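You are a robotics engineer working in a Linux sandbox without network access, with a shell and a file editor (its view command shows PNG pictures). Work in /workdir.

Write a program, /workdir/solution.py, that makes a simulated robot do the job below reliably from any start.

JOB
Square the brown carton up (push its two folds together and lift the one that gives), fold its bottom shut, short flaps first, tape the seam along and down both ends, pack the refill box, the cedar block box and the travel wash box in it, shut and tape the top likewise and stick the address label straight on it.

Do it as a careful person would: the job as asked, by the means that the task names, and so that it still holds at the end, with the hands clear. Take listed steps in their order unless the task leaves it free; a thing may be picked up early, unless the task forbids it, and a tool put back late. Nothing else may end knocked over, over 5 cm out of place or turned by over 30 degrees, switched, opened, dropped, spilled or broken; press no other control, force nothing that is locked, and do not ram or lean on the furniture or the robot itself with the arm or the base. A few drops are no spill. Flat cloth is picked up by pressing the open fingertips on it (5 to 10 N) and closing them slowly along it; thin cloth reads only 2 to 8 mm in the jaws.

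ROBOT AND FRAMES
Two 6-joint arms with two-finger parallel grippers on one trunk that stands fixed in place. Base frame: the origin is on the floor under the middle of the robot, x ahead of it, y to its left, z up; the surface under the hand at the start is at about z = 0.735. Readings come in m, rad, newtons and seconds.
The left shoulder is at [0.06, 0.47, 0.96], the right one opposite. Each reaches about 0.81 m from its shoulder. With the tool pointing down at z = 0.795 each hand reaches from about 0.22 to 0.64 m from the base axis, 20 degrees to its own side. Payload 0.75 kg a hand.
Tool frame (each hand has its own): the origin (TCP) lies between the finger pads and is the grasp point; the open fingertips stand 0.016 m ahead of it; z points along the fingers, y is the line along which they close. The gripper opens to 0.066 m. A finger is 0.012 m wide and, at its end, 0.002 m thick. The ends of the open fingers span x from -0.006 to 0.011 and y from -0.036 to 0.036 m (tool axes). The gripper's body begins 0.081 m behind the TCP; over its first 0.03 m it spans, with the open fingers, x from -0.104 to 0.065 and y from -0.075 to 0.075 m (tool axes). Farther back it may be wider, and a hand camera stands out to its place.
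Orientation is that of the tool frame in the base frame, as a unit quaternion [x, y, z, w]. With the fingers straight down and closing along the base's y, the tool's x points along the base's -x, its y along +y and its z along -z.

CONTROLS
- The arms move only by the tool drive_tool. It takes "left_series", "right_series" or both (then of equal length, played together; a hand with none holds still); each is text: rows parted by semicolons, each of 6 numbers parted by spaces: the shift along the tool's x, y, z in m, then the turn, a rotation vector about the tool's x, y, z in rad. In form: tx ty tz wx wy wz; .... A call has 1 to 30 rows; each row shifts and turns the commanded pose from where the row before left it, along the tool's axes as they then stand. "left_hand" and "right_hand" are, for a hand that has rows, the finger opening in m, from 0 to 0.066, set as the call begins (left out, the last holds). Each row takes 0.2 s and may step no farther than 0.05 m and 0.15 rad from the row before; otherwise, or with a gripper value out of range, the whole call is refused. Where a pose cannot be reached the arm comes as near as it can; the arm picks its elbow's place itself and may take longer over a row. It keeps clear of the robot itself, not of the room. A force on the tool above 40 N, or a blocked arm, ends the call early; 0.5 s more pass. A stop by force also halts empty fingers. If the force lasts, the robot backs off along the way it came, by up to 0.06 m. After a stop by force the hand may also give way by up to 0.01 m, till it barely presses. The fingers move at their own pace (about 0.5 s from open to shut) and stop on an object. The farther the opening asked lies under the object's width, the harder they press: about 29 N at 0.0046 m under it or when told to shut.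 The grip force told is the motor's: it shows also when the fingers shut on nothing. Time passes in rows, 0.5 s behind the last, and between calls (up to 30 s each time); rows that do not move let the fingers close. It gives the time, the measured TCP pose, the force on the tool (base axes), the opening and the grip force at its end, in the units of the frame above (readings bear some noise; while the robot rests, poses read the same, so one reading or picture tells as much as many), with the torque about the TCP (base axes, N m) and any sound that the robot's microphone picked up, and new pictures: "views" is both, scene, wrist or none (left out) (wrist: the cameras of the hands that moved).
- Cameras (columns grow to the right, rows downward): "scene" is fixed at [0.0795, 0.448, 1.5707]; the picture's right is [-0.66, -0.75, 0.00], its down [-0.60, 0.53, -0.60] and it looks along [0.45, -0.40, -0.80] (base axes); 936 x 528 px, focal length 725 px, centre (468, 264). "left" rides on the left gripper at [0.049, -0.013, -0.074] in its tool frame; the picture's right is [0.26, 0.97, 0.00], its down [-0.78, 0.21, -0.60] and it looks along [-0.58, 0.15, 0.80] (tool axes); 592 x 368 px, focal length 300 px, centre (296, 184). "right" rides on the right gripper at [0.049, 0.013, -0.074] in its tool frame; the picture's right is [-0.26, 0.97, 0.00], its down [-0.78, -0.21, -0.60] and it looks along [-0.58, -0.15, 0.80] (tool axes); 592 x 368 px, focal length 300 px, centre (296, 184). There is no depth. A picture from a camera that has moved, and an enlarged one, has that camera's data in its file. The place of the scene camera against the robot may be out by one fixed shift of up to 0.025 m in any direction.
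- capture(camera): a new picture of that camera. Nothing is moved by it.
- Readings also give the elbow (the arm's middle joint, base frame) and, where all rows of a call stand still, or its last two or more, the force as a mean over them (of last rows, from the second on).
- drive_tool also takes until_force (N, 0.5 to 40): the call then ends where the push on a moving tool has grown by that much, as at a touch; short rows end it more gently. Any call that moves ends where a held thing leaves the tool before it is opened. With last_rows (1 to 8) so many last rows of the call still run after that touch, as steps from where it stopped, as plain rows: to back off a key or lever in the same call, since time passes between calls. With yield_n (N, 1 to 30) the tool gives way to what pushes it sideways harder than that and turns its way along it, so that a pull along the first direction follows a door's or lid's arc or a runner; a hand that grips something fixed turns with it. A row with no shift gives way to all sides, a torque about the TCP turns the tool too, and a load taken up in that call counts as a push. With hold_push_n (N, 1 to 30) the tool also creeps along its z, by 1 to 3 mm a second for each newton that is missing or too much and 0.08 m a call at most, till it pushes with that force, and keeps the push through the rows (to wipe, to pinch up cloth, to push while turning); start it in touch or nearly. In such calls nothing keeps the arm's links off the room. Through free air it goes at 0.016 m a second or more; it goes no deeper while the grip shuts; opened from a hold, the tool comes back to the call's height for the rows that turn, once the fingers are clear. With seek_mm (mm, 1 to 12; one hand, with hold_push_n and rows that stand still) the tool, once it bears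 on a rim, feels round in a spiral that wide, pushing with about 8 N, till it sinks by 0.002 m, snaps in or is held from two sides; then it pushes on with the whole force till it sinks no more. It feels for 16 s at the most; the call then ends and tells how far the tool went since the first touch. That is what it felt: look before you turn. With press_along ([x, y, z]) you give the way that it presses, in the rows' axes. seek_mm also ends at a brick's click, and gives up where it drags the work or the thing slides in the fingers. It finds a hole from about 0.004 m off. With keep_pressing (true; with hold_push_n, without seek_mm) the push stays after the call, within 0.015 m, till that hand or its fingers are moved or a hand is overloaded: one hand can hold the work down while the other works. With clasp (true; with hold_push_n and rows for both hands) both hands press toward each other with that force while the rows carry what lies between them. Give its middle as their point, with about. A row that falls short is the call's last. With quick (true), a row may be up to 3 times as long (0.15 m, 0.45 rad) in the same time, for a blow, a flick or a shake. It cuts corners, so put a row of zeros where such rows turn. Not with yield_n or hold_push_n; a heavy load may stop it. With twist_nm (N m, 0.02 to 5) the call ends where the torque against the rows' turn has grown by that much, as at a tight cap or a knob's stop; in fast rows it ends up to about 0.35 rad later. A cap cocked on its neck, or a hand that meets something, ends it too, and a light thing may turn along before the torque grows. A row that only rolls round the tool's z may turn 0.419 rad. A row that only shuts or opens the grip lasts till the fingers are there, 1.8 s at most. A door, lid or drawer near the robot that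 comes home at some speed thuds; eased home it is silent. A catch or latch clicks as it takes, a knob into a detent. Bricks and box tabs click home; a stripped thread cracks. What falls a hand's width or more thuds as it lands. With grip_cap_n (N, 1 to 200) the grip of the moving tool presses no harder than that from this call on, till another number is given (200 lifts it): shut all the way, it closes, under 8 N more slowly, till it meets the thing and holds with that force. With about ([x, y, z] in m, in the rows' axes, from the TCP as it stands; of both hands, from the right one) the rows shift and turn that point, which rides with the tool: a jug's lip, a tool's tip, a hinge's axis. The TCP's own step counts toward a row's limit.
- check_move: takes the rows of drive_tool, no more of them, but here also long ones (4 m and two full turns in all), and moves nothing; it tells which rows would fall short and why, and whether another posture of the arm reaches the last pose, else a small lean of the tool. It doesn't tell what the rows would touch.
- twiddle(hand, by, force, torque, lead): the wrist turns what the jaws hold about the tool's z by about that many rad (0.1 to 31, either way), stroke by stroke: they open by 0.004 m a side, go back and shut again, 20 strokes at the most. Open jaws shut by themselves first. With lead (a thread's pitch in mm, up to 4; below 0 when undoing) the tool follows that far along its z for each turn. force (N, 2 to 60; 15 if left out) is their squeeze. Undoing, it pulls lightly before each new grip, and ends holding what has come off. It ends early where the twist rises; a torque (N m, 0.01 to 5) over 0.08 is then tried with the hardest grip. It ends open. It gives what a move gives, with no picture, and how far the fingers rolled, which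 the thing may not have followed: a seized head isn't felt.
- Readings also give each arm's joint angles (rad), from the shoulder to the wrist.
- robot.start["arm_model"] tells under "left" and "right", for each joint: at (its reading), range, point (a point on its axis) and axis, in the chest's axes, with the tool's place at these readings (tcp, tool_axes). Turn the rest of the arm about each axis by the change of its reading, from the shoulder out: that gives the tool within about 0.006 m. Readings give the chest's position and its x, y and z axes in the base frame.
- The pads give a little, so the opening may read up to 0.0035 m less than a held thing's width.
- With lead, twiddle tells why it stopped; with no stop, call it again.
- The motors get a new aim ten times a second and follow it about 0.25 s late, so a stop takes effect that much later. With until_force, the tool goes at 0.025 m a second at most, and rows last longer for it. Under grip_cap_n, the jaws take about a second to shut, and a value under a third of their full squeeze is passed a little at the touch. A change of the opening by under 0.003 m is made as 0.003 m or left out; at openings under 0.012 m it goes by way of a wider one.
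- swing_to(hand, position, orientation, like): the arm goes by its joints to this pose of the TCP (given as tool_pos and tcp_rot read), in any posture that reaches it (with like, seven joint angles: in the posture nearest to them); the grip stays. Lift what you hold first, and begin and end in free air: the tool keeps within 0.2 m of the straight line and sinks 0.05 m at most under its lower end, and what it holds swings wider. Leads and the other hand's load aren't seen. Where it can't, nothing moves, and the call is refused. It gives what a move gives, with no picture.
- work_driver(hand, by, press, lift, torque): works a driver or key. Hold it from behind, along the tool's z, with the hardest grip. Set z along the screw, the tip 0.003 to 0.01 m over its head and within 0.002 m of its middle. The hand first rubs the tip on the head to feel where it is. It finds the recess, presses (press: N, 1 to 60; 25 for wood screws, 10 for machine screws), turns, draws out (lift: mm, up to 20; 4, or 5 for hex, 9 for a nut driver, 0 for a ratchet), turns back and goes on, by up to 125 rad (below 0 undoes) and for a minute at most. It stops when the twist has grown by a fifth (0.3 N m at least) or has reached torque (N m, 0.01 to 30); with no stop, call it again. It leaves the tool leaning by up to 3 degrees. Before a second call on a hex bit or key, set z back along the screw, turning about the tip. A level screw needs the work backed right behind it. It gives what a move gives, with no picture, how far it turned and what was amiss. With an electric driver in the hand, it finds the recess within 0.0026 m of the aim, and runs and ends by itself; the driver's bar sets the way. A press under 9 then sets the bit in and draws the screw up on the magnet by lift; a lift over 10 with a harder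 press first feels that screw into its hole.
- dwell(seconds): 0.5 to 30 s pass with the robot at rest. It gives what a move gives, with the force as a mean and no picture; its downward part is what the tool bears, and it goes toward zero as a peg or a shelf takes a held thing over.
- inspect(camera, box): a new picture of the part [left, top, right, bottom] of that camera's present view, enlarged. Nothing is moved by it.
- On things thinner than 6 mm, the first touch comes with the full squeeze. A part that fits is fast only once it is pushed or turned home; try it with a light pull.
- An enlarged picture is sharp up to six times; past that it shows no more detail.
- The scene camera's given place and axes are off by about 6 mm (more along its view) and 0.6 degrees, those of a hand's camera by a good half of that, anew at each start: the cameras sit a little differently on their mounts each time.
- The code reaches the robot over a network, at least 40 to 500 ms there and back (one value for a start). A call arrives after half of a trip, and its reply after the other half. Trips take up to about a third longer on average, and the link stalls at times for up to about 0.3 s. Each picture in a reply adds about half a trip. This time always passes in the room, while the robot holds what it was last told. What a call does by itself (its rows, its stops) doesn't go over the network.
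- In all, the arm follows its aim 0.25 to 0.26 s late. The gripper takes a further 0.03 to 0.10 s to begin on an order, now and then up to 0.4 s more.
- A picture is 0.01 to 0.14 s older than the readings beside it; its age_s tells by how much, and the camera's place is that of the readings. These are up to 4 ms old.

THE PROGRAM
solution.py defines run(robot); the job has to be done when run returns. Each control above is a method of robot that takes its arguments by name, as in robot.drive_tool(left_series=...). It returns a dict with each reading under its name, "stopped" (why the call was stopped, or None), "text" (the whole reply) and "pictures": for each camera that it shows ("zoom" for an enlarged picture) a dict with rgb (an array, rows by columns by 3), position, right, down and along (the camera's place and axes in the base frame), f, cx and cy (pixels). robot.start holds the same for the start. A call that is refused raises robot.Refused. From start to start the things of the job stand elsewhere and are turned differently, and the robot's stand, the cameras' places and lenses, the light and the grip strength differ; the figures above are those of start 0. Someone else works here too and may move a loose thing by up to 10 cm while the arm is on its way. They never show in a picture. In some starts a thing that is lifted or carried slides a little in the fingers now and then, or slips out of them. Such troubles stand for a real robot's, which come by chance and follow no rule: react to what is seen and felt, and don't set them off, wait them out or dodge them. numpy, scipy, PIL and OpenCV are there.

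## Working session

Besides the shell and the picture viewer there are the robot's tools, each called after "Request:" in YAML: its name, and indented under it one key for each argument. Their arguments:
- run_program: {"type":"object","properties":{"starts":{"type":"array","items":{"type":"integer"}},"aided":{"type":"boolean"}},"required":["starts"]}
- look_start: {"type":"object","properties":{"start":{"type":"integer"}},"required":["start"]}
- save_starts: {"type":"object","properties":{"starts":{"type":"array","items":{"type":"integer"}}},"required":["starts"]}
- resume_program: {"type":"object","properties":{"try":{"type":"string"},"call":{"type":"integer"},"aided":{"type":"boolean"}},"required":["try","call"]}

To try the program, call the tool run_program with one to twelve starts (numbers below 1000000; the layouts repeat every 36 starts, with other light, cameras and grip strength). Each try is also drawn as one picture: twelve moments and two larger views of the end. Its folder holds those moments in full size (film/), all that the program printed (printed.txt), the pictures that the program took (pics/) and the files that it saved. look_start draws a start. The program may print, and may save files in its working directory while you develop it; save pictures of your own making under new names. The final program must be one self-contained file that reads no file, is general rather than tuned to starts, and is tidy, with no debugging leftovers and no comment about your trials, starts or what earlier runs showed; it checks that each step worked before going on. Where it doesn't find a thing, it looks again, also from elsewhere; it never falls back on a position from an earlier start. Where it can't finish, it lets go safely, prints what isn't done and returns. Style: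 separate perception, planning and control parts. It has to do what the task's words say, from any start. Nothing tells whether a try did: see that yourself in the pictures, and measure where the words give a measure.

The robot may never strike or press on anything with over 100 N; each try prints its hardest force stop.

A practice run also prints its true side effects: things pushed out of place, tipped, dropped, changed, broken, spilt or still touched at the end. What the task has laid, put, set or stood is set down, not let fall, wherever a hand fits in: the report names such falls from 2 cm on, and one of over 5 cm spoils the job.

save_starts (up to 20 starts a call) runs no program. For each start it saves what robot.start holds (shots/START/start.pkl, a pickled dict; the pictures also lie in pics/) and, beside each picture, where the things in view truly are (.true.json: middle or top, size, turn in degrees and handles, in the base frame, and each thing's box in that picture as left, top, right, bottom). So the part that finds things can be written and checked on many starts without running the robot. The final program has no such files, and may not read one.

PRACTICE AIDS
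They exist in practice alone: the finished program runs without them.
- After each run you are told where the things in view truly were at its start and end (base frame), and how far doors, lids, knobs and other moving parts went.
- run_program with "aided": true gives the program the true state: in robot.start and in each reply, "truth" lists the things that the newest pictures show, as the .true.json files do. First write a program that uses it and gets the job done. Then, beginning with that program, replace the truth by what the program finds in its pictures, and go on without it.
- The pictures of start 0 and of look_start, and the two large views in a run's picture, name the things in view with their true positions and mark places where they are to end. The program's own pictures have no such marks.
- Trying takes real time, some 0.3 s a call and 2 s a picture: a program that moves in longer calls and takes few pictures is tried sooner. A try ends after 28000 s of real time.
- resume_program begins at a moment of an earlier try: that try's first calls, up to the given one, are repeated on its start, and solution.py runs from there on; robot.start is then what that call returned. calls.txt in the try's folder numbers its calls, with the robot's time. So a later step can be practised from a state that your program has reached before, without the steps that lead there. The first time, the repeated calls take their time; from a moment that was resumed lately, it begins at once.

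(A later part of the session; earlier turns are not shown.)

```bash
cd /workdir && cat src/d_plan.py src/f_control.py
```

```text
# ----------------------------------------------------------------------------
# Planning: free ways for the arms, and places to look from
# ----------------------------------------------------------------------------
Obstacle = namedtuple("Obstacle", "pose low high")
BASE_FRAME = Pose(np.zeros(3), np.eye(3))
FURNITURE = [Obstacle(BASE_FRAME, vec(-2, -2, 0), vec(2, 2, TABLE)),
             Obstacle(BASE_FRAME, vec(-2, -2, 0), vec(0.17, 2, 0.82)),
             Obstacle(BASE_FRAME, vec(-2, -2, 0), vec(2, -0.7, 3))]
SOUGHT_HEIGHT = {"leaflet": 0.27, "carton": 0.28, "gun": 0.11}
TABLE_PATCH = block(vec(0.2, 0.26, 0))[::2]
JOINT_COST = vec(1.5, 1.5, 1.2, 0.6, 0.8, 0.4)
HAND_CAMERA = {hand: Pose(vec(0.049, 0.013 * side, -0.074),
                          frame(vec(-0.58, -0.15 * side, 0.8), vec(-0.26 * side, 0.97, 0)))
               for hand, side in MIRROR.items()}


def joint_line(start, end, step):
    count = int(np.abs((end - start) * JOINT_COST).max() / step) + 1
    return np.linspace(start, end, count + 1)


def around(pose, corners):
    local = (corners - pose.p) @ pose.R
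    return Obstacle(pose, local.min(0), local.max(0))


def room(hand, centres, radii, obstacles):
    """Least distance of an arm's balls from the obstacles, and of its hand from its own base."""
    centres, radii = centres[..., 2:, :], radii[2:]
    base = np.linalg.norm(centres - SHOULDER[hand] + 0.06 * Z, axis=-1) - 0.1
    gaps = [np.where(np.arange(len(radii)) > 7, base, 1)]
    for pose, low, high in obstacles:
        local = (centres - pose.p) @ pose.R
        outside = np.maximum(low - local, local - high)
        gaps.append(np.linalg.norm(np.maximum(outside, 0), axis=-1) + np.minimum(outside.max(-1), 0))
    return (np.min(gaps, 0) - radii).min(-1)


class Planner:
    def __init__(self, world, arms):
        self.world, self.arms = world, arms
        self.random = np.random.default_rng(2)

    def obstacles(self, ignore):
        found = list(FURNITURE)
        for name, region in self.world.sought.items():
            height = SOUGHT_HEIGHT.get(name, 0.08)
            found.append(Obstacle(BASE_FRAME, *np.c_[region.x, region.y, (0, TABLE + height)]))
        for name in sorted(self.world.known.difference(ignore)):
            pose, corners = self.world.place(name), self.world.corners(name)
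            if name == "leaflet":
                face = Pose((corners[0] + corners[2]) / 2, frame(corners[1] - corners[0], pose.R[:, 0]))
                found.append(Obstacle(face, vec(-0.21, 0, 0), vec(0.21, 0.3, 0.297)))
            elif name == "gun":
                found += [around(pose, pose.p + part @ pose.R.T) for part in self.world.things[name].pieces]
            else:
                found.append(around(pose, corners))
        return found

    def clearance(self, hand, joints, ignore=(), opening=None):
        """Least distance of an arm, and of what it holds, from everything else, for each posture."""
        arm, other = self.arms[hand], self.arms[OTHER[hand]]
        centres, radii = arm_balls(hand, np.atleast_2d(joints), opening or arm.opening, arm.held)
        others, sizes = arm_balls(other.hand, other.joints, other.opening, other.held)
        apart = (np.linalg.norm(centres[:, :, None] - others, axis=-1) - sizes).min(-1) - radii
        return np.minimum(room(hand, centres, radii, self.obstacles(ignore)), apart.min(-1) - 0.01)

    def can_take(self, hand, pose, opening, obstacles, margin=0.003):
        """Whether an arm by itself can comfortably take a pose."""
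        joints = postures(hand, pose)[0]
        return (reach(hand, pose) < 0.593 and joint_margin(joints) > 0.1 and joints[4] > 0.25
                and room(hand, *arm_balls(hand, joints, opening), obstacles) > margin)

    def over_table(self, hand, joints):
        """How far what a hand holds keeps from the table's edges, where it could fall to the floor."""
        held = self.arms[hand].held
        if not len(held):
            return np.ones(len(joints))
        middle = arm_balls(hand, joints, 0, held)[0][:, -len(held):].mean(1)
        return np.minimum(middle[:, 0] - TABLE_NEAR_EDGE, TABLE_LEFT_EDGE - middle[:, 1]) - 0.04

    def route(self, hand, start, end, ignore=()):
        """Postures between which the arm may move by its joints, the last one being `end`."""
        def clearance(joints):
            return self.clearance(hand, joints, ignore)[:, None]

        def both(joints):
            return np.c_[clearance(joints), self.over_table(hand, joints)]

        for gaps, spread in ((both, 0.3), (both, 0.5), (clearance, 0.5), (clearance, 0.8)):
            stops = self.try_route(start, end, gaps, spread)
            if stops:
                return stops
        raise Failed(f"there is no free way for the {hand} arm")

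    def try_route(self, start, end, gaps, spread, margin=0.035):
        """A way through up to two random postures on which all gaps stay over the margin, but for near its ends."""
        ends = np.array([start, end])
        tight = gaps(ends) - 0.004

        def free(first, second):
            line = joint_line(first, second, 0.05)
            away = np.abs((line[:, None] - ends) * JOINT_COST).max(-1, keepdims=True)
            return bool((gaps(line) > np.minimum((tight + 0.06 * away).min(1), margin)).all())

        def length(*stops):
            return np.linalg.norm(np.diff(stops, axis=0) * JOINT_COST, axis=1).sum()

        if free(start, end):
            return [end]
        share = np.clip(self.random.uniform(-0.3, 1.3, (600, 1)), 0, 1)
        scatter = self.random.normal(0, spread, (600, 6)) * self.random.uniform(0.3, 1, (600, 1))
        vias = np.clip(start + share * (end - start) + scatter, JOINT_LOW + 0.3, JOINT_HIGH - 0.3)
        if min(start[4], end[4]) > 0:
            vias[:, 4] = np.maximum(vias[:, 4], 0.25)
        firsts, lasts = [], []
        for via in sorted(vias[(gaps(vias) > margin).all(1)], key=lambda via: length(start, via, end))[:150]:
            reached, leads = free(start, via), free(via, end)
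            if reached and leads:
                return [via, end]
            firsts += [via] * reached
            lasts += [via] * leads
        pairs = sorted(itertools.product(firsts[:12], lasts[:12]), key=lambda pair: length(start, *pair, end))
        return next(([*pair, end] for pair in pairs if free(*pair)), None)

    def viewpoint(self, hand, points, near, distance, loose, side):
        """A free posture, as like `near` as may be, in which the hand's camera shows the points from that side."""
        mount = HAND_CAMERA[hand]

        def cost(joints):
            tool = tool_pose(hand, joints)
            local = ((points - tool.p[:, None]) @ tool.R - mount.p) @ mount.R
            depth = np.maximum(local[..., 2], 0.02)
            across, down = local[..., 0] / depth, local[..., 1] / depth
            beyond = (np.maximum(np.abs(across) - 0.8, 0) + np.maximum(-down - 0.5, 0)
                      + np.maximum(down + 0.15 - 0.35 * ramp(-np.abs(across), -0.4, -0.2), 0))
            sight = tool.p + tool.R @ mount.p - points.mean(0)
            aside = np.linalg.norm(side) - sight @ side / np.linalg.norm(sight, axis=1)
            return (12 * aside + 18 * np.minimum(beyond, 1.5).mean(1) + 3 * np.log(depth.mean(1) / distance) ** 2
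                    + np.square((joints - near) * JOINT_COST).sum(1) / loose
                    + 300 * np.maximum(0.045 - self.clearance(hand, joints, opening=WIDE_OPEN), 0)
                    + 20 * np.maximum(0.3 - joints[:, 4] * np.sign(near[4]), 0))

        best = near[None]
        for spread in np.geomspace(0.6, 0.04, 9):
            tried = best[self.random.integers(len(best), size=250)] + self.random.normal(0, spread, (250, 6))
            tried = np.clip(np.vstack([best, tried]), JOINT_LOW + vec(0.15, 0.15, 0.55, 0.15, 0.15, 0.15),
                            JOINT_HIGH - 0.15)
            best = tried[np.argsort(cost(tried))[:15]]
        return best[0]


# ----------------------------------------------------------------------------
# Control: soft arms that follow paths and press with a wanted force
# ----------------------------------------------------------------------------
JOINT_STIFFNESS = vec(78, 400, 160, 80, 110, 20)
JOINT_LAG = vec(4.5, 12.5, 8, 2.8, 2.2, 4.5) * 1e-3
Payload = namedtuple("Payload", "weight centre contact")
NO_PAYLOAD = Payload(0, ZERO, ZERO)
GUN_PAYLOAD = Payload(5, GUN_IN_HAND.p + 0.01 * GUN_IN_HAND.R[:, 0], ROLLER_IN_HAND)
HANGING_PAYLOAD = Payload(5, ZERO, ZERO)


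def between(first, second, share):
    return Pose(first.p + share * (second.p - first.p),
                first.R @ turn(share * turn_between(first.R, second.R)))


def step_count(first, second, shift, angle):
    return max(1, int(np.ceil(max(np.linalg.norm(second.p - first.p) / shift,
                                  np.linalg.norm(turn_between(first.R, second.R)) / angle) - 1e-6)))


class Arm:
    """What one arm was told and what it reads. Poses and `joints` are true ones, not the motors'."""

    def __init__(self, hand, world, reading):
        self.hand, self.world = hand, world
        self.read(reading)
        self.goal, self.trim = self.motors, np.zeros(6)
        self.carry(None)
        self.stopped()

    def carry(self, name, balls=(), payload=NO_PAYLOAD):
        """Takes up what the hand holds, and the balls that cover it."""
        self.cargo, self.held, self.payload = name, balls, payload
        self.width, self.origin = self.opening, self.aim
        self.world.known.discard(name)

    def read(self, reading):
        hand = self.hand
        pose = Pose(vec(*reading[hand + "_tool_pos"]),
                    Rotation.from_quat(reading[hand + "_tcp_rot"]).as_matrix())
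        self.motors = nearest_posture(hand, pose, np.delete(reading[hand + "_joint angles"], 2))
        self.opening = reading[hand + "_grip_width"]
        self.squeeze = reading[hand + "_grasp_force"]
        self.felt = vec(*reading[hand + "_wrist_force"])

    @property
    def joints(self):
        return self.world.true_joints(self.hand, self.motors)

    @property
    def aimed_joints(self):
        return self.world.true_joints(self.hand, self.goal)

    @property
    def pose(self):
        return tool_pose(self.hand, self.joints)

    @property
    def aim(self):
        return tool_pose(self.hand, self.aimed_joints)

    @property
    def tips(self):
        return self.pose.p + FINGERTIP * self.pose.R[:, 2]

    @property
    def push(self):
        """The force with which the hand, or what it holds, presses; reckoned from how far the joints give."""
        lever = self.aim.R @ self.payload.contact
        slopes = jacobian(self.hand, self.goal)
        give = (slopes[:3] + np.cross(slopes[3:].T, lever).T).T / (JOINT_STIFFNESS * JOINT_LAG)[:, None]
        return self.force + np.linalg.lstsq(give, (self.goal - self.motors) / JOINT_LAG, rcond=None)[0]

    def motors_for(self, joints):
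        return 2 * joints - self.world.true_joints(self.hand, joints)

    def command_for(self, goal, way, force):
        """The pose to command so that the arm, with its sag and friction, gets to the goal and presses."""
        rotation = tool_pose(self.hand, goal).R
        weight, centre, contact = self.payload
        load = np.r_[force + weight * Z,
                     np.cross(rotation @ contact, force) + np.cross(rotation @ centre, weight * Z)]
        stretch = UPPER_ARM * np.sin(goal[1] + UPPER_ARM_BEND) + FOREARM * np.sin(goal[1] + goal[2])
        sag = vec(0, 0.015 + 0.052 * (stretch - 0.45), 0.008, 0, 0.004, 0)
        joints = goal + JOINT_LAG * way - sag + self.trim + jacobian(self.hand, goal).T @ load / JOINT_STIFFNESS
        return tool_pose(self.hand, np.clip(joints, JOINT_LOW + vec(0.01, 0.01, 0.19, 0.01, 0.01, 0.01),
                                            JOINT_HIGH - 0.01))

    def plan(self, goals, force):
        """Goal, way of the joints and command for each row, while the force goes to the given one."""
        rows, last, way = [], self.goal, self.way
        for count, goal in enumerate(goals, 1):
            way = np.clip(way + np.clip((goal - last) / 0.002, -1, 1), -1, 1)
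            pressing = self.force + (force - self.force) * count / len(goals)
            rows.append((goal, way, self.command_for(goal, way, pressing)))
            last = goal
        return rows

    def stopped(self, on_line=None):
        """Takes up that the robot has set the command back to about where the tool is."""
        self.goal, self.way, self.force, self.in_step = self.motors, np.zeros(6), NO_FORCE, False
        measured = tool_pose(self.hand, self.motors)
        if on_line is None:
            self.command = between(measured, self.command_for(self.motors, self.way, NO_FORCE), 0.5)
        else:
            first, second = on_line
            line = second.p - first.p
            self.command = Pose(first.p + line * ((measured.p - first.p) @ line) / (line @ line + 1e-10), second.R)


class Control:
    def __init__(self, robot, world):
        self.robot, self.world = robot, world
        self.arms = {hand: Arm(hand, world, robot.start) for hand in HANDS}
        self.planner = Planner(world, self.arms)
        self.sounds = []

    def call(self, tool, **arguments):
        try:
            reply = getattr(self.robot, tool)(**arguments)
        except self.robot.Refused as refusal:
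            raise Failed(f"the robot refused a call: {refusal}") from refusal
        if "left_tool_pos" in reply:
            for arm in self.arms.values():
                arm.read(reply)
        for line in re.findall(r"heard: (.*)", reply["text"]):
            self.sounds += line.split(", ")
        return reply

    def view(self, picture, camera):
        return self.world.view(picture, camera, {hand: arm.motors for hand, arm in self.arms.items()},
                               {hand: arm.opening for hand, arm in self.arms.items()})

    def capture(self, camera):
        return self.view(self.call("capture", camera=camera)["pictures"][camera], camera)

    def get_in_step(self, hand):
        """Gives the arm an absolute command, so that the rows after it start from a known pose."""
        arm = self.arms[hand]
        command = arm.command_for(arm.goal, arm.way, NO_FORCE)
        with contextlib.suppress(Failed):
            self.call("swing_to", hand=hand, position=command.p.tolist(),
                      orientation=Rotation.from_matrix(command.R).as_quat().tolist(),
                      like=np.insert(arm.goal, 2, 0).tolist())
            arm.command, arm.in_step = command, True

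    def play(self, goals, grip=None, force=None, **options):
        """Runs the arms through equally many sets of motor angles. Tells whether they got to the end."""
        arms = [self.arms[hand] for hand in goals]
        grip, force = grip or {}, force or {}
        plans = [arm.plan(goals[arm.hand], force.get(arm.hand, arm.force)) for arm in arms]
        rows = [[(arm.goal, arm.way, arm.command) for arm in arms]]
        for row in zip(*plans):
            last = rows[-1]
            count = max(step_count(old[2], new[2], 0.048, 0.145) for old, new in zip(last, row))
            rows += [[(new[0], new[1], between(old[2], new[2], part / count)) for old, new in zip(last, row)]
                     for part in range(1, count + 1)]
        for arm in arms:
            arm.force = force.get(arm.hand, arm.force)
        for start in range(0, len(rows) - 1, 30):
            chunk = rows[start:start + 31]
            for index, arm in enumerate(arms):
                poses = [row[index][2] for row in chunk]
                options[arm.hand + "_series"] = "; ".join(
                    " ".join(f"{value:.6f}" for value in np.r_[(new.p - old.p) @ old.R, turn_between(old.R, new.R)])
                    for old, new in zip(poses, poses[1:]))
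                if arm.hand in grip:
                    options[arm.hand + "_hand"] = grip[arm.hand]
                arm.goal, arm.way, arm.command = chunk[-1][index]
            reply = self.call("drive_tool", views="none", **options)
            dev_motion(arms, reply)
            halt = reply["stopped"] or ""
            short = [arm for arm in arms if f"{arm.hand} hand out of reach" in reply["text"]]
            for index, arm in enumerate(arms):
                if "row's line" in halt:
                    row = int(re.search(r"row (\d+)", halt).group(1))
                    arm.stopped((chunk[row - 1][index][2], chunk[row][index][2]))
                elif halt or arm in short:
                    arm.stopped()
            for arm in arms:
                self.check_hold(arm, "left the tool" in halt)
            if halt or short:
                return False
        return True

    def check_hold(self, arm, in_doubt):
        """Fails if the fingers have shut on nothing where they held a thing."""
        cargo = arm.cargo
        if not cargo or arm.width < 0.001:
            return
        if in_doubt:
            still = "; ".join(["0 0 0 0 0 0"] * 4)
            self.call("drive_tool", views="none", **{arm.hand + "_series": still, arm.hand + "_hand": 0})
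        if arm.opening < max(arm.width - 0.012, 0.4 * arm.width):
            self.world.lose(cargo, arm.tips)
            arm.carry(None)
            raise Failed(f"the {cargo} slipped out of the hand")

    def move_both(self, paths, speed=0.03, turning=0.12, hold=0, **options):
        """Moves the tools along straight lines through their poses; speeds are in m and rad per row."""
        paths = {hand: [self.arms[hand].aim] + ([path] if isinstance(path, Pose) else list(path))
                 for hand, path in paths.items()}
        joints = {hand: [self.arms[hand].aimed_joints] for hand in paths}
        for leg in range(len(next(iter(paths.values()))) - 1):
            count = max(step_count(*path[leg:leg + 2], speed, turning) for path in paths.values())
            for hand, path in paths.items():
                for part in range(1, count + 1):
                    pose = between(*path[leg:leg + 2], part / count)
                    joints[hand].append(nearest_posture(hand, pose, joints[hand][-1]))
        goals = {hand: [self.arms[hand].motors_for(q) for q in series[1:] + series[-1:] * hold]
                 for hand, series in joints.items()}
        arrived = self.play(goals, **options)
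        for hand, path in paths.items():
            if not arrived and np.linalg.norm(self.arms[hand].pose.p - path[-1].p) > 0.03:
                raise Failed(f"the {hand} hand was stopped on its way")
        return arrived

    def move(self, hand, path, grip=None, force=None, **options):
        return self.move_both({hand: path}, grip=None if grip is None else {hand: grip},
                              force=None if force is None else {hand: force}, **options)

    def shift(self, hand, shift, **options):
        return self.move(hand, shifted(self.arms[hand].aim, shift), **options)

    def stay(self, hands, rows, **options):
        """Keeps the aim while the grip or the force changes."""
        return self.play({hand: [self.arms[hand].goal] * rows for hand in hands}, **options)

    def grip(self, hand, opening, rows=4, most=200):
        """Opens or shuts the fingers, which press with `most` newtons at the most from then on."""
        self.stay([hand], rows, grip={hand: opening}, grip_cap_n=most)

    def settle(self, *hands, tolerance=0.0015):
        """Trims the command until the tools, in free air, are where they are aimed."""
        for _ in range(2):
            arms = [arm for arm in map(self.arms.get, hands) if np.linalg.norm(arm.pose.p - arm.aim.p) > tolerance]
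            for arm in arms:
                error = arm.goal - arm.motors
                error[np.abs(error) < 0.002] = 0
                arm.trim = arm.trim + np.clip(error * np.where(error * arm.way > 0, 0.9, 0.6), -0.03, 0.03)
                arm.way = np.where(error, np.sign(error), arm.way)
            if arms:
                self.stay([arm.hand for arm in arms], 1)

    def touch_down(self, hands, most=0.03):
        """Goes on lowering tools in short steps until each stays behind and presses, and then aims at that height."""
        def resistance(hand):
            arm = self.arms[hand]
            return vec(arm.pose.p[2] - arm.aim.p[2], arm.felt[2])

        least = {hand: resistance(hand) for hand in hands}
        for _ in range(int(most / 0.002)):
            dev("  lag", [resistance(hand).tolist() for hand in hands])
            least = {hand: np.minimum(least[hand], resistance(hand)) for hand in hands}
            free = [hand for hand in hands if np.any(resistance(hand) - least[hand] < (0.0035, 4))]
            if not free:
                self.move_both({hand: shifted(self.arms[hand].aim, resistance(hand)[0] * Z) for hand in hands})
                return
            self.move_both({hand: shifted(self.arms[hand].aim, -0.002 * Z) for hand in free})
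        raise Failed("the hand found nothing to touch")

    def lower_onto(self, hand, pose):
        """Lowers a tool to a pose in short steps, but only until what it holds comes to rest on something."""
        arm = self.arms[hand]
        start, least = arm.aim, np.inf
        for share in np.linspace(0, 1, step_count(start, pose, 0.003, 0.05) + 1)[1:]:
            self.move(hand, between(start, pose, share))
            lag = arm.pose.p[2] - arm.aim.p[2]
            least = min(least, lag)
            if lag > least + 0.003:
                self.shift(hand, lag * Z)
                return

    def travel(self, hand, target, grip=None, ignore=(), flipped=False):
        """Goes round everything to a pose or to true joint angles."""
        arm = self.arms[hand]
        end = postures(hand, target)[flipped] if isinstance(target, Pose) else target
        if joint_margin(end) < 0:
            raise Failed(f"the {hand} arm cannot take the pose it needs")
        for _ in range(3):
            if not arm.in_step:
                self.get_in_step(hand)
            arm.opening = max(arm.opening, grip or 0)
            stops = [arm.aimed_joints] + self.planner.route(hand, arm.aimed_joints, end, ignore)
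            line = np.vstack([joint_line(a, b, 0.01)[1:] for a, b in zip(stops, stops[1:])])
            poses, picked = tool_pose(hand, np.vstack([stops[0], line])), [0]
            for index in range(1, len(line)):
                last = picked[-1]
                if (np.linalg.norm(poses.p[index] - poses.p[last]) > 0.033
                        or np.vdot(poses.R[index], poses.R[last]) < 1 + 2 * np.cos(0.115)
                        or np.abs(line[index] - line[last]).max() > 0.13):
                    picked.append(index)
            goals = [arm.motors_for(line[index - 1]) for index in picked[1:] + [len(line)]]
            arm.trim = np.zeros(6)
            arrived = self.play({hand: goals}, None if grip is None else {hand: grip}, {hand: NO_FORCE})
            if arrived and np.abs(arm.motors - arm.goal).max() < 0.3:
                if step_count(arm.pose, arm.aim, 0.012, 0.018) > 1:
                    self.get_in_step(hand)
                return
            arm.stopped()
        raise Failed(f"the {hand} arm did not get where it was sent")


class Eyes:
    """Takes pictures, from other places if need be, and brings the estimate up to date."""

    def __init__(self, control):
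        self.control, self.world, self.planner = control, control.world, control.planner
        self.random = np.random.default_rng(3)

    def examine(self, view, names, **options):
        found = {name for name in names if self.world.see(view, name, **options)}
        dev_seen(self.world, view, names, found)
        return found

    def zoom(self, points):
        """An enlarged scene picture that shows the points."""
        view = self.control.view(self.control.robot.start["pictures"]["scene"], "scene")
        pixels = view.project(self.world.camera_pose(view), points)[0]
        size = vec(*view.size[::-1])
        half = size * np.clip(((np.ptp(pixels, axis=0) + 40) / size).max(), 0.2, 0.99) / 2
        middle = np.clip((pixels.min(0) + pixels.max(0)) / 2, half, size - half - 1)
        box = [int(value) for value in np.r_[middle - half, middle + half]]
        return self.control.view(self.control.call("inspect", camera="scene", box=box)["pictures"]["zoom"], "scene")

    def glance(self, hand, name):
        """Looks at a thing from where the hand is, and trusts this picture over the earlier ones."""
        self.world.estimate.loosen(name, np.r_[0.002, 0.002, 0.01, np.zeros(len(self.world.estimate[name]) - 3)])
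        return bool(self.examine(self.control.capture(hand), [name]))

    def look(self, hand, points, roam=0.0, distance=0.3, side=ZERO):
        """A picture of a place from near the present posture or, with `roam`, from a varied one."""
        arm = self.control.arms[hand]
        near, narrow = arm.joints, arm.opening < 0.05 and not arm.cargo
        if roam or side.any() or near[4] < 0:
            tips = flat(0.6 * points.mean(0) + 0.4 * SHOULDER[hand]) + 1.02 * Z
            near = postures(hand, Pose(tips, DOWN))[0]
            near = near + roam * self.random.uniform(-1, 1, 6) * vec(0.3, 0.3, 0.4, 1.2, 0.6, 2)
        near = np.clip(near, JOINT_LOW + 0.3, JOINT_HIGH - 0.3)
        near[4] = max(near[4], 0.3)
        loose = 1 + roam + 3 * side.any()
        self.control.travel(hand, self.planner.viewpoint(hand, points, near, distance, loose, side))
        self.control.stay([hand], 1 + 2 * narrow, grip={hand: WIDE_OPEN} if narrow else None)
        return self.control.capture(hand)

    def locate(self, name, hand):
        """Finds a thing again with a hand's camera; it need not be where it was."""
        for attempt in range(6):
            corners = self.world.corners(name)
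            points = corners[::len(corners) // 24 + 1]
            if attempt:
                self.examine(self.control.capture("scene"), [name])
                self.world.estimate.loosen(name, self.world.estimate.spread(name) + 0.003 * attempt)
            if self.examine(self.look(hand, points, min(attempt / 2, 1), 0.3 + 0.03 * attempt), [name]):
                return
        raise Failed(f"the {name} is not to be found")

    def search(self, name):
        """Looks for a thing that has fallen, and from three more sides at how it lies; tells whether it was found."""
        def hand_for(point):
            hand = "left" if point[1] > -0.03 else "right"
            self.control.travel(OTHER[hand], PARKED[OTHER[hand]])
            return hand

        for attempt in range(10):
            spot = self.world.fallen[name] + 0.04 * min(attempt, 5) * heading(2.4 * attempt)
            spot[0] = np.clip(spot[0], 0.3, 0.65)
            if attempt == 1:
                for hand in HANDS:
                    self.control.travel(hand, PARKED[hand])
                views = [self.control.capture("scene")]
            else:
                views = [self.look(hand_for(spot), TABLE_PATCH + spot, 1, 0.38)]
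            guesses = self.world.guesses(views[0], name)
            dev_guess(self.world, views[0], guesses)
            if not guesses:
                continue
            corners = guesses[0].thing.corners(guesses[0].estimate[name])
            hand = hand_for(corners.mean(0))
            for slew in (0, 1.3, -1.3):
                side = swing(Z, heading(bearing(SHOULDER[hand] - corners.mean(0)) + slew), 30)
                views.append(self.look(hand, corners[::len(corners) // 24 + 1], distance=0.32, side=side))
            best = self.world.best_guess(views, name)
            dev_guess(self.world, views[-1], [best] * int(best.share > 0))
            if best.share > 0.45:
                self.world.accept(best)
                return True
        return False
```

```bash
cd /workdir && ls runs/101_start408 runs/101_start284 && tail -40 runs/101_start408/log.txt | cut -c1-220; tail -30 runs/101_start284/log.txt | cut -c1-220; cat build.py
```

```text
runs/101_start284:
calls.txt
film
film.png
fits
log.txt
motion.pkl
pics
printed.txt
solution.py
state0.pkl
state0.txt
state1.pkl
state1.txt
stateT123.pkl
stateT123.txt
stateT158.pkl
stateT158.txt
stateT192.pkl
stateT192.txt
stateT226.pkl
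stateT226.txt
stateT88.pkl
stateT88.txt

runs/101_start408:
calls.txt
film
film.png
fits
log.txt
motion.pkl
pics
printed.txt
solution.py
state0.pkl
state0.txt
state1.pkl
state1.txt
state2.pkl
state2.txt
state3.pkl
state3.txt
state4.pkl
state4.txt
state5.pkl
state5.txt
stateT521.pkl
stateT521.txt
stateT549.pkl
stateT549.txt
stateT561.pkl
stateT561.txt
stateT573.pkl
stateT573.txt
stateT585.pkl
stateT585.txt
489   roll -115 12 -33 [-117 11 11] P [0 -1 -4] rips 7 w 21.7 32  
490   roll -123 12 -33 [-130 3 -1] P [0 2 1] rips 7 w 21.7 32  
491   roll -131 -3 -48 [-136 9 -3] P [0 2 2] rips 7 w 21.7 32  
499   roll -131 -3 -68 [-134 10 -4] P [0 1 2] rips 7 w 21.6 32  
500   roll -101 -3 -68 [-126 9 -8] P [5 2 1] rips 7 w 22.0 33  
501   roll -101 -15 -68 [-126 8 -17] P [5 2 1] rips 7 w 22.0 34  
502   roll -101 -27 -68 [-126 9 -29] P [5 1 1] rips 7 w 22.0 33  
503   roll -101 -39 -68 [-126 10 -40] P [5 0 1] rips 7 w 22.0 33  
504   roll -101 -39 -56 [-124 9 -43] P [4 3 -1] rips 7 w 22.1 34  
505   roll -101 -39 -48 [-124 9 -43] P [4 2 -1] rips 7 w 22.1 33  
506   roll -101 -39 -40 [-127 9 -41] P [4 2 -1] rips 7 w 22.1 33  
507   roll -140 -39 -35 [-142 10 -37] P [0 1 1] rips 7 w 22.1 33  
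508   roll -175 -39 -30 [-178 10 -37] P [0 2 1] rips 7 w 22.1 33  
510 tape 7 2 C[0.3, -0.104, 0.876] y-35 t90 bbf=90 fbf=90 lbf=91 lw=88
   STOP 515 stopped in row 6 (right hand): the held thing left the tool; the commanded pose is now the
TROUBLE 516 step 6 the gun slipped out of the hand ['tape', 'run_tape', 'put_gun_back', 'lay_gun', 'move']
521   after C[0.301, -0.105, 0.876] y-35 t90 [('red tape gun', [0.28, -0.388, 0.764], -64.0, 0)]
524   see r car 0.83(-4 0 1) [87 89 91 89 91]
529   see l car 0.79(-4 0 1) [87 89 91 89 91]
534   guess 0 0.70 [ 277 -389  -63    1    0    1] | 3 0.42 [ 270 -393  -58   -5   11   -7] T ([0.28, -0.388, 0.764], -64.0, 0)
544   guess 0 0.53 [ 277 -388  -63   -1    0    2] | 3 0.20 [ 261 -382  -58   -1   -5   -3] T ([0.28, -0.388, 0.764], -64.0, 0)
544 restore 0 True [277.1 -388.3 -1.1] [326.8 -366.8 -1.21] 
TROUBLE 544 step 6 the tape gun lies out of reach ['look_again', 'restore_gun', 'rehang_gun', 'hang_holds']
549   after C[0.301, -0.105, 0.876] y-35 t90 []
552   see r car 0.89(-3 0 1) [88 89 91 89 91]
556   see l car 0.77(-3 1 1) [88 89 91 89 91]
557 restore 0 True [277.1 -388.3 -1.1] [326.8 -366.8 -1.21] 
TROUBLE 557 step 6 the tape gun lies out of reach ['look_again', 'restore_gun', 'rehang_gun', 'hang_holds']
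561   after C[0.301, -0.105, 0.876] y-35 t90 []
564   see r car 0.94(-3 1 1) [88 89 91 89 91]
568   see l car 0.89(-3 1 1) [88 89 91 89 91]
569 restore 0 True [277.1 -388.3 -1.1] [326.8 -366.8 -1.21] 
TROUBLE 569 step 6 the tape gun lies out of reach ['look_again', 'restore_gun', 'rehang_gun', 'hang_holds']
573   after C[0.301, -0.105, 0.876] y-35 t90 []
576   see r car 0.84(-3 1 1) [87 89 91 89 91]
580   see l car 0.84(-3 0 1) [87 89 91 89 91]
581 restore 0 True [277.1 -388.3 -1.1] [326.8 -366.8 -1.21] 
TROUBLE 581 step 6 the tape gun lies out of reach ['look_again', 'restore_gun', 'rehang_gun', 'hang_holds']
585   after C[0.301, -0.105, 0.876] y-35 t90 []
FAILED 6 tape the bottom the tape gun lies out of reach
178   lag 13.5 1.3 4.0 14.6 
179   lag 15.4 1.6 4.0 14.5 
180   lag 17.4 2 4.0 13.7 
181   lag 19.3 0.8 4.1 14.4 
182   lag 21.2 1.9 4.1 14.6 
183   lag 23.2 1.4 4.1 13.6 
184   lag 25.1 2 4.1 14.5 
TROUBLE 185 step 2 the hand found nothing to touch ['square_up', 'draw_carton_near', 'touch_down']
192   after C[0.323, 0.062, 0.737] y-69 t0 []
192 restore 0 True [343.5 -353.9 -1.31] [342.2 -353.8 -1.31] 
195   see l fla 0.88(-1 2 0)
200   see r fla 0.90(-1 1 0)
204   lag -0.4 2.1 -0.5 0.5 
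205   lag 0.3 2.3 -1.7 2.6 
206   lag 2.2 1.5 -1.6 2.3 
207   lag 4.1 2.1 -1.6 3.3 
208   lag 6.0 2.2 0.2 6.3 
209   lag 7.9 1 2.1 10.9 
210   lag 9.8 1.8 2.1 11.8 
211   lag 11.7 1.6 2.1 12.4 
212   lag 13.7 1.9 2.1 13.2 
213   lag 15.6 2.2 2.1 13.7 
214   lag 17.5 1.5 2.1 13.6 
215   lag 19.4 1.7 2.1 12.7 
216   lag 21.4 1.1 2.1 13.5 
217   lag 23.3 1.3 2.1 12.8 
218   lag 25.2 0.9 2.1 13.2 
TROUBLE 219 step 2 the hand found nothing to touch ['square_up', 'draw_carton_near', 'touch_down']
226   after C[0.323, 0.063, 0.737] y-69 t0 []
FAILED 2 square the carton up the hand found nothing to touch
"""build.py final | build.py dev [to=STEP] [resume=RUN:STEP] [test=FILE] [pics=1]"""
import glob,sys,re,os,pickle
def source(upto='z',dev=False):
    s=''.join(open(f).read() for f in sorted(glob.glob('/workdir/src/[a-z]_*.py')) if f.split('/')[-1][0]<=upto).rstrip()+'\n'
    return s if dev else re.sub(r'(?m)^ *dev(_\w+)?\(.*\n','',s)
if __name__=='__main__':
    s=source(); open('/workdir/dev/core.py','w').write(s)
    if sys.argv[1]=='dev':
        o=dict(a.split('=') for a in sys.argv[2:])
        s=source(dev=True)+f'\n\nOPT={o!r}\n'+open('/workdir/dev/shim.py').read()
        if 'test' in o: s+='\n'+open(o['test']).read()
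        if 'resume' in o:
            for r,k in (x.split(':') for x in o['resume'].split(',')): print('resume',r,'call',open(f'/workdir/runs/{r}/state{k}.txt').read())
    open('/workdir/solution.py','w').write(s)
    compile(s,'solution.py','exec'); print('built',len(s.split('\n')),'lines')
```

```bash
cd /workdir && grep -n "GUN_\|def tape_gun" src/b_shapes.py src/a_base.py src/c_vision.py | head -30; sed -n '/^def tape_gun/,/^def \|^class /p' src/b_shapes.py; sed -n '/^class Loose/,/^class /p' src/b_shapes.py; sed -n '/    def lose/,/    def guesses/p' src/c_vision.py; cat runs/101_start408/stateT521.txt runs/101_start408/stateT549.txt runs/101_start284/state1.txt; ls runs/101_start408/pics | tail -12
```

```text
src/b_shapes.py:11:GUN_HEIGHT, ROLLER_RADIUS, LABEL_HEIGHT = 0.029, 0.012, 0.075
src/b_shapes.py:13:GUN_ROLL, GUN_ROLLER = vec(0.0368, 0.0099, 0), vec(0.1415, -0.051, 0)
src/b_shapes.py:15:GUN_IN_HAND = Pose(vec(0.045, -0.017, 0.036), frame(swing(-Z, X, 49.5), swing(X, Z, 49.5)))
src/b_shapes.py:197:def tape_gun():
src/b_shapes.py:204:    parts = [drum(GUN_ROLL, 0.0532, 0.049), np.vstack(handle), np.array(strip), np.array(plate)]
src/b_shapes.py:205:    bulk = [block(vec(0.024, 0.024, 0.058), GUN_ROLLER), block(vec(0.13, 0.05, 0.058), vec(0.06, -0.02, 0))]
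src/b_shapes.py:220:        axes = GUN_IN_HAND.R
src/b_shapes.py:221:        return compose(Pose(axes @ state[:3], turn(axes @ state[3:])), GUN_IN_HAND)
def tape_gun():
    """Roll, handle, strip of tape and side plate, with x toward the roller. It rests on a side or on an edge."""
    size, centre = vec(0.13, 0.021, 0.0327), vec(-0.0875, -0.0166, 0)
    handle = [block(size - 0.007 * (1 - axis), centre) for axis in (X, Y, Z)]
    strip = [[x, y, z] for x, y in ((0.085, 0.031), (0.128, -0.055)) for z in (-0.024, 0.024)]
    plate = [[x, y, -0.028]
             for x, y in ((-0.038, 0.022), (0.07, 0.021), (0.15, -0.05), (0.143, -0.06), (-0.038, -0.032))]
    parts = [drum(GUN_ROLL, 0.0532, 0.049), np.vstack(handle), np.array(strip), np.array(plate)]
    bulk = [block(vec(0.024, 0.024, 0.058), GUN_ROLLER), block(vec(0.13, 0.05, 0.058), vec(0.06, -0.02, 0))]
    on_edge = [spin(0, -np.pi / 2) @ spin(2, np.radians(-20.8)), spin(0, np.pi / 2) @ spin(2, np.radians(6.7))]
    return Rigid("gun", "gun", (parts, bulk), [np.eye(3), spin(0, np.pi), *on_edge])


class HeldGun(Thing):
    def lose(self, name, point):
        """Takes up that a thing has fallen from about this point."""
        self.known.discard(name)
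        self.fallen[name] = flat(point) + TABLE * Z
        self.sought[name] = Region(point[0] + vec(-0.3, 0.3), point[1] + vec(-0.3, 0.3), 0, 0)

    def stop_seeking(self, name):
        self.sought.pop(name, None)
        self.fallen.pop(name, None)

    def camera_groups(self, camera):
        return [camera] if camera == "scene" else [camera, camera + " play"]

    def camera_pose(self, view, estimate=None):
        return view.pose((estimate or self.estimate).part(self.camera_groups(view.camera))[1])

    def forget_play(self, view, estimate=None):
        """Takes up that a picture is from another posture than the one before."""
        if view.camera in HANDS:
            (estimate or self.estimate).set(view.camera + " play", 0, PLAY)

    def true_joints(self, hand, motors):
        return motors + self.estimate[hand][6:]

    def place(self, name):
        return self.things[name].pose(self.estimate[name])

    def parts(self, name):
        return self.things[name].parts(self.estimate[name])

    def corners(self, name):
        return self.things[name].corners(self.estimate[name])

    def view(self, picture, camera, joints, openings):
        """Prepares a picture that was taken with the arms at the given readings."""
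        view = View(picture, camera, joints)
        self.forget_play(view)
        if camera in HANDS:
            for wedge in finger_wedges(openings[camera], 0.0015):
                view.cover_solid(Pose(view.mount.p + self.estimate[camera][:3], view.mount.R), wedge)
        pose = self.camera_pose(view)
        for hand in HANDS:
            if hand != camera:
                view.cover_balls(pose, *arm_balls(hand, joints[hand], openings[hand]))
        view.cover_solid(pose, block(vec(0.5, 1.4, 0.05), vec(-0.08, 0, 0.795)))
        table = view.table_colour(pose)
        if table is not None:
            self.table[camera] = table
        view.colours = view.colours - self.table.get(camera, vec(0.06, 0.02, np.log(130))).astype(np.float32)
        return view

    def in_front(self, view, name):
        """Pixels where another thing stands before this one."""
        pose = self.camera_pose(view)
        mask = np.zeros(view.size, np.uint8)
        if name in REGIONS and "carton" in self.known and self.carton.stance != "lying":
            paint(mask, [view.project(pose, part)[0] for part in self.parts("carton")])
        return mask > 0

    def find_fingers(self, view, opening):
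        """Learns from the open fingers in a hand's picture how the camera sits on the hand."""
        view = copy.copy(view)
        view.given, view.joints, view.robot = view.mount, None, np.zeros_like(view.robot)
        self.estimate.set("fingers", opening, [0.0002])
        found = self.adopt(self.fit(view, self.things["fingers"], self.estimate))
        self.known.discard("fingers")
        return found

    def find_held_gun(self, view, hand):
        """Learns from a picture how the gun sits in a hand that has the given pose."""
        self.things["held gun"].hand = hand
        found = self.adopt(self.fit(view, self.things["held gun"], self.estimate))
        self.known.discard("held gun")
        return found

    def seen_inside(self, view, name):
        """How large a patch of a box's colour shows in the open carton, as a share of the box's top."""
        pose = self.camera_pose(view)
        pixels, depth = view.project(pose, np.vstack(self.parts("carton")[4:8]))
        like = colour_map(view.colours, BOX_COLOURS[name]) > 0.5
        patch = paint(np.zeros(view.size, np.uint8), [pixels]) & like
        return patch.sum() * ((depth.max() + 0.1) / view.focal) ** 2 / BOX_SIZES[name][:2].prod()

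    def patch(self, view, centre, normal, size):
        """Colours on a patch of the carton that is given from the middle of its top; none if it does not show."""
        camera, (origin, rotation) = self.camera_pose(view), self.place("carton")
        grid = np.mgrid[-0.5:0.5:15j, -0.5:0.5:15j].reshape(2, -1).T * size
        local = centre + grid @ np.array([np.cross(Y, normal), Y])
        points = origin + (carton_middle(self.carton.stance) + LONG_HINGE + CARD) * Z + local @ rotation.T
        pixels, depth = view.project(camera, points)
        shown = ((pixels > 2).all(1) & (pixels < vec(*view.size[::-1]) - 3).all(1) & (depth > View.NEAR)
                 & (sample(view.robot, pixels[None])[0] == 0))
        if shown.mean() < 0.6 or unit(camera.p - points.mean(0)) @ rotation @ normal < 0.25:
            return None
        return sample(view.colours, pixels[None, shown])[0]

    def seam_is_shut(self, view):
        """Whether the middle of the top shows as even card, with no more than a slit in it."""
        colours = self.patch(view, 0.01 * X, Z, vec(0.04, 0.04))
        if colours is None:
            return False
        dev("  seam", np.percentile(colours[:, 2] - np.median(colours[:, 2]), [5, 10, 15, 25, 75, 90]), np.median(colours, 0))
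        return bool((np.abs(colours[:, 2] - np.median(colours[:, 2])) < 0.35).mean() > 0.82
                    and colour_map(colours[None], "card").mean() > 0.7)

    def tape_contrast(self, view):
        """For each tape spot that shows: how much redder it is than the card beside it."""
        def redness(centre, normal):
            colours = self.patch(view, centre, normal, vec(0.01, 0.02))
            return None if colours is None else np.median(colours[:, 0] / 2 - colours[:, 1])

        found = {}
        for spot, (centre, normal) in enumerate(TAPE_SPOTS):
            middle, *sides = (redness(centre + across * Y, normal) for across in (0, -0.05, 0.05))
            sides = [side for side in sides if side is not None]
            if middle is not None and sides:
                found[spot] = middle - np.mean(sides)
        return found

    def shown(self, view, thing, estimate):
        """The share of a thing that should show; one that fills half of the picture counts as whole."""
        pose = self.camera_pose(view, estimate)
        projected = [view.project(pose, part) for part in thing.parts(estimate[thing.name])]
        outlines = [pixels for pixels, depth in projected if depth.max() > View.NEAR]
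        if not outlines:
            return 0
        whole, *areas = (cv2.contourArea(cv2.convexHull(pixels.astype(np.float32)))
                         for pixels in [np.vstack(outlines), *outlines])
        free = paint(np.zeros(view.size, np.uint8), outlines) & (view.robot == 0) & ~self.in_front(view, thing.name)
        return free.sum() / max(min(whole, sum(areas), 0.5 * free.size), 1)

    def fit(self, view, thing, estimate):
        """Fits a thing to a picture near where an estimate has it."""
        ids, mean, root = estimate.part(self.camera_groups(view.camera) + [thing.name])
        fit = Fit(view, thing, mean, root, len(ids) - len(estimate[thing.name]), self.in_front(view, thing.name))
        unknowns, precision, share = fit.refine(fit.search(self.random))
        dev_fit(self, thing.name, fit, unknowns, share)
        if unknowns @ unknowns > 30:
            return NOT_SEEN
        return Sighting(share, thing, estimate.learned(ids, root, unknowns, precision))

    def patches(self, view, thing, height, region):
        """Where the pixels of a thing's colour lie that no known thing explains, if they are at this height."""
        pose, taken = self.camera_pose(view), np.zeros(view.size, np.uint8)
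        for other in self.known - {thing.name, "flat carton"}:
            paint(taken, [view.project(pose, part)[0] for part in self.parts(other)])
        mask = (colour_map(view.colours, thing.colour) > 0.5) & (cv2.dilate(taken, np.ones((7, 7))) == 0)
        rows, columns = np.nonzero(cv2.morphologyEx(mask.astype(np.uint8), cv2.MORPH_OPEN, np.ones((2, 2))))
        rays = np.c_[(np.c_[columns, rows] - view.centre) / view.focal, np.ones(len(rows))] @ pose.R.T
        rays = rays[rays[:, 2] < -0.1]
        points = pose.p + rays * ((TABLE + height - pose.p[2]) / rays[:, 2:])
        low, high = np.c_[region.x, region.y]
        return points[((points[:, :2] > low) & (points[:, :2] < high)).all(1)]

    def discover(self, view, thing, region, state, spread):
        """Looks for a thing anywhere in a region, starting from the largest patches of its colour."""
        corners, best = np.vstack(thing.shape(state)), NOT_SEEN
        middle, size = corners.mean(0), np.ptp(corners, axis=0).max()
        points = self.patches(view, thing, middle[2], region)
        for _ in range(3):
            if len(points) < 30 or best.share > 0.7:
                break
            some = points[::len(points) // 400 + 1]
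            seed = some[np.argmax((np.linalg.norm(some - some[:, None], axis=-1) < 0.45 * size).sum(1))]
            near = np.linalg.norm(points - seed, axis=1) < 0.6 * size
            estimate, origin = copy.deepcopy(self.estimate), points[near].mean(0) - spin(2, state[2]) @ middle
            estimate.set(thing.name, np.r_[origin[:2], state[2:]], np.r_[[0.01 + 0.15 * size] * 2, spread[2:]])
            sighting = self.fit(view, thing, estimate)
            if sighting.share > best.share and self.shown(view, thing, sighting.estimate) > 0.5:
                best = sighting
            points = points[~near]
        return best

    def adopt(self, sighting, least=FAIR):
        """Learns from a sighting if it is good enough; tells whether it is."""
        if sighting.share < least:
            return False
        self.estimate.mean, self.estimate.cov = sighting.estimate.mean, sighting.estimate.cov
        self.known.add(sighting.thing.name)
        self.stop_seeking(sighting.thing.name)
        return True

    def see(self, view, name, least=FAIR, may_have_moved=True):
        """Finds a thing where it is expected, or else anywhere near; tells whether it was found."""
        thing, near = self.things[name], NOT_SEEN
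        state, spread = self.estimate[name], self.estimate.spread(name)
        if name in self.known:
            shown = self.shown(view, thing, self.estimate)
            if shown > 0.25:
                near = self.fit(view, thing, self.estimate)
            if shown < 0.5 or not may_have_moved or near.share > (FAIR if name == "carton" else 0.72):
                return self.adopt(near, least)
        region = self.sought.get(name) or Region(state[0] + vec(-0.2, 0.2), state[1] + vec(-0.2, 0.2), state[2], 0.4)
        state[2], spread[2] = region.yaw, region.yaw_spread
        rival = self.discover(view, thing, region, state, spread)
        return self.adopt(rival if near.share < FAIR or rival.share > near.share + 0.15 else near, least)

    def guesses(self, view, name):
52154954608_right.json
608_right.png
612_left.json
612_left.png
617_scene.json
617_scene.png
620_right.json
620_right.png
624_left.json
624_left.png
629_scene.json
629_scene.png
```

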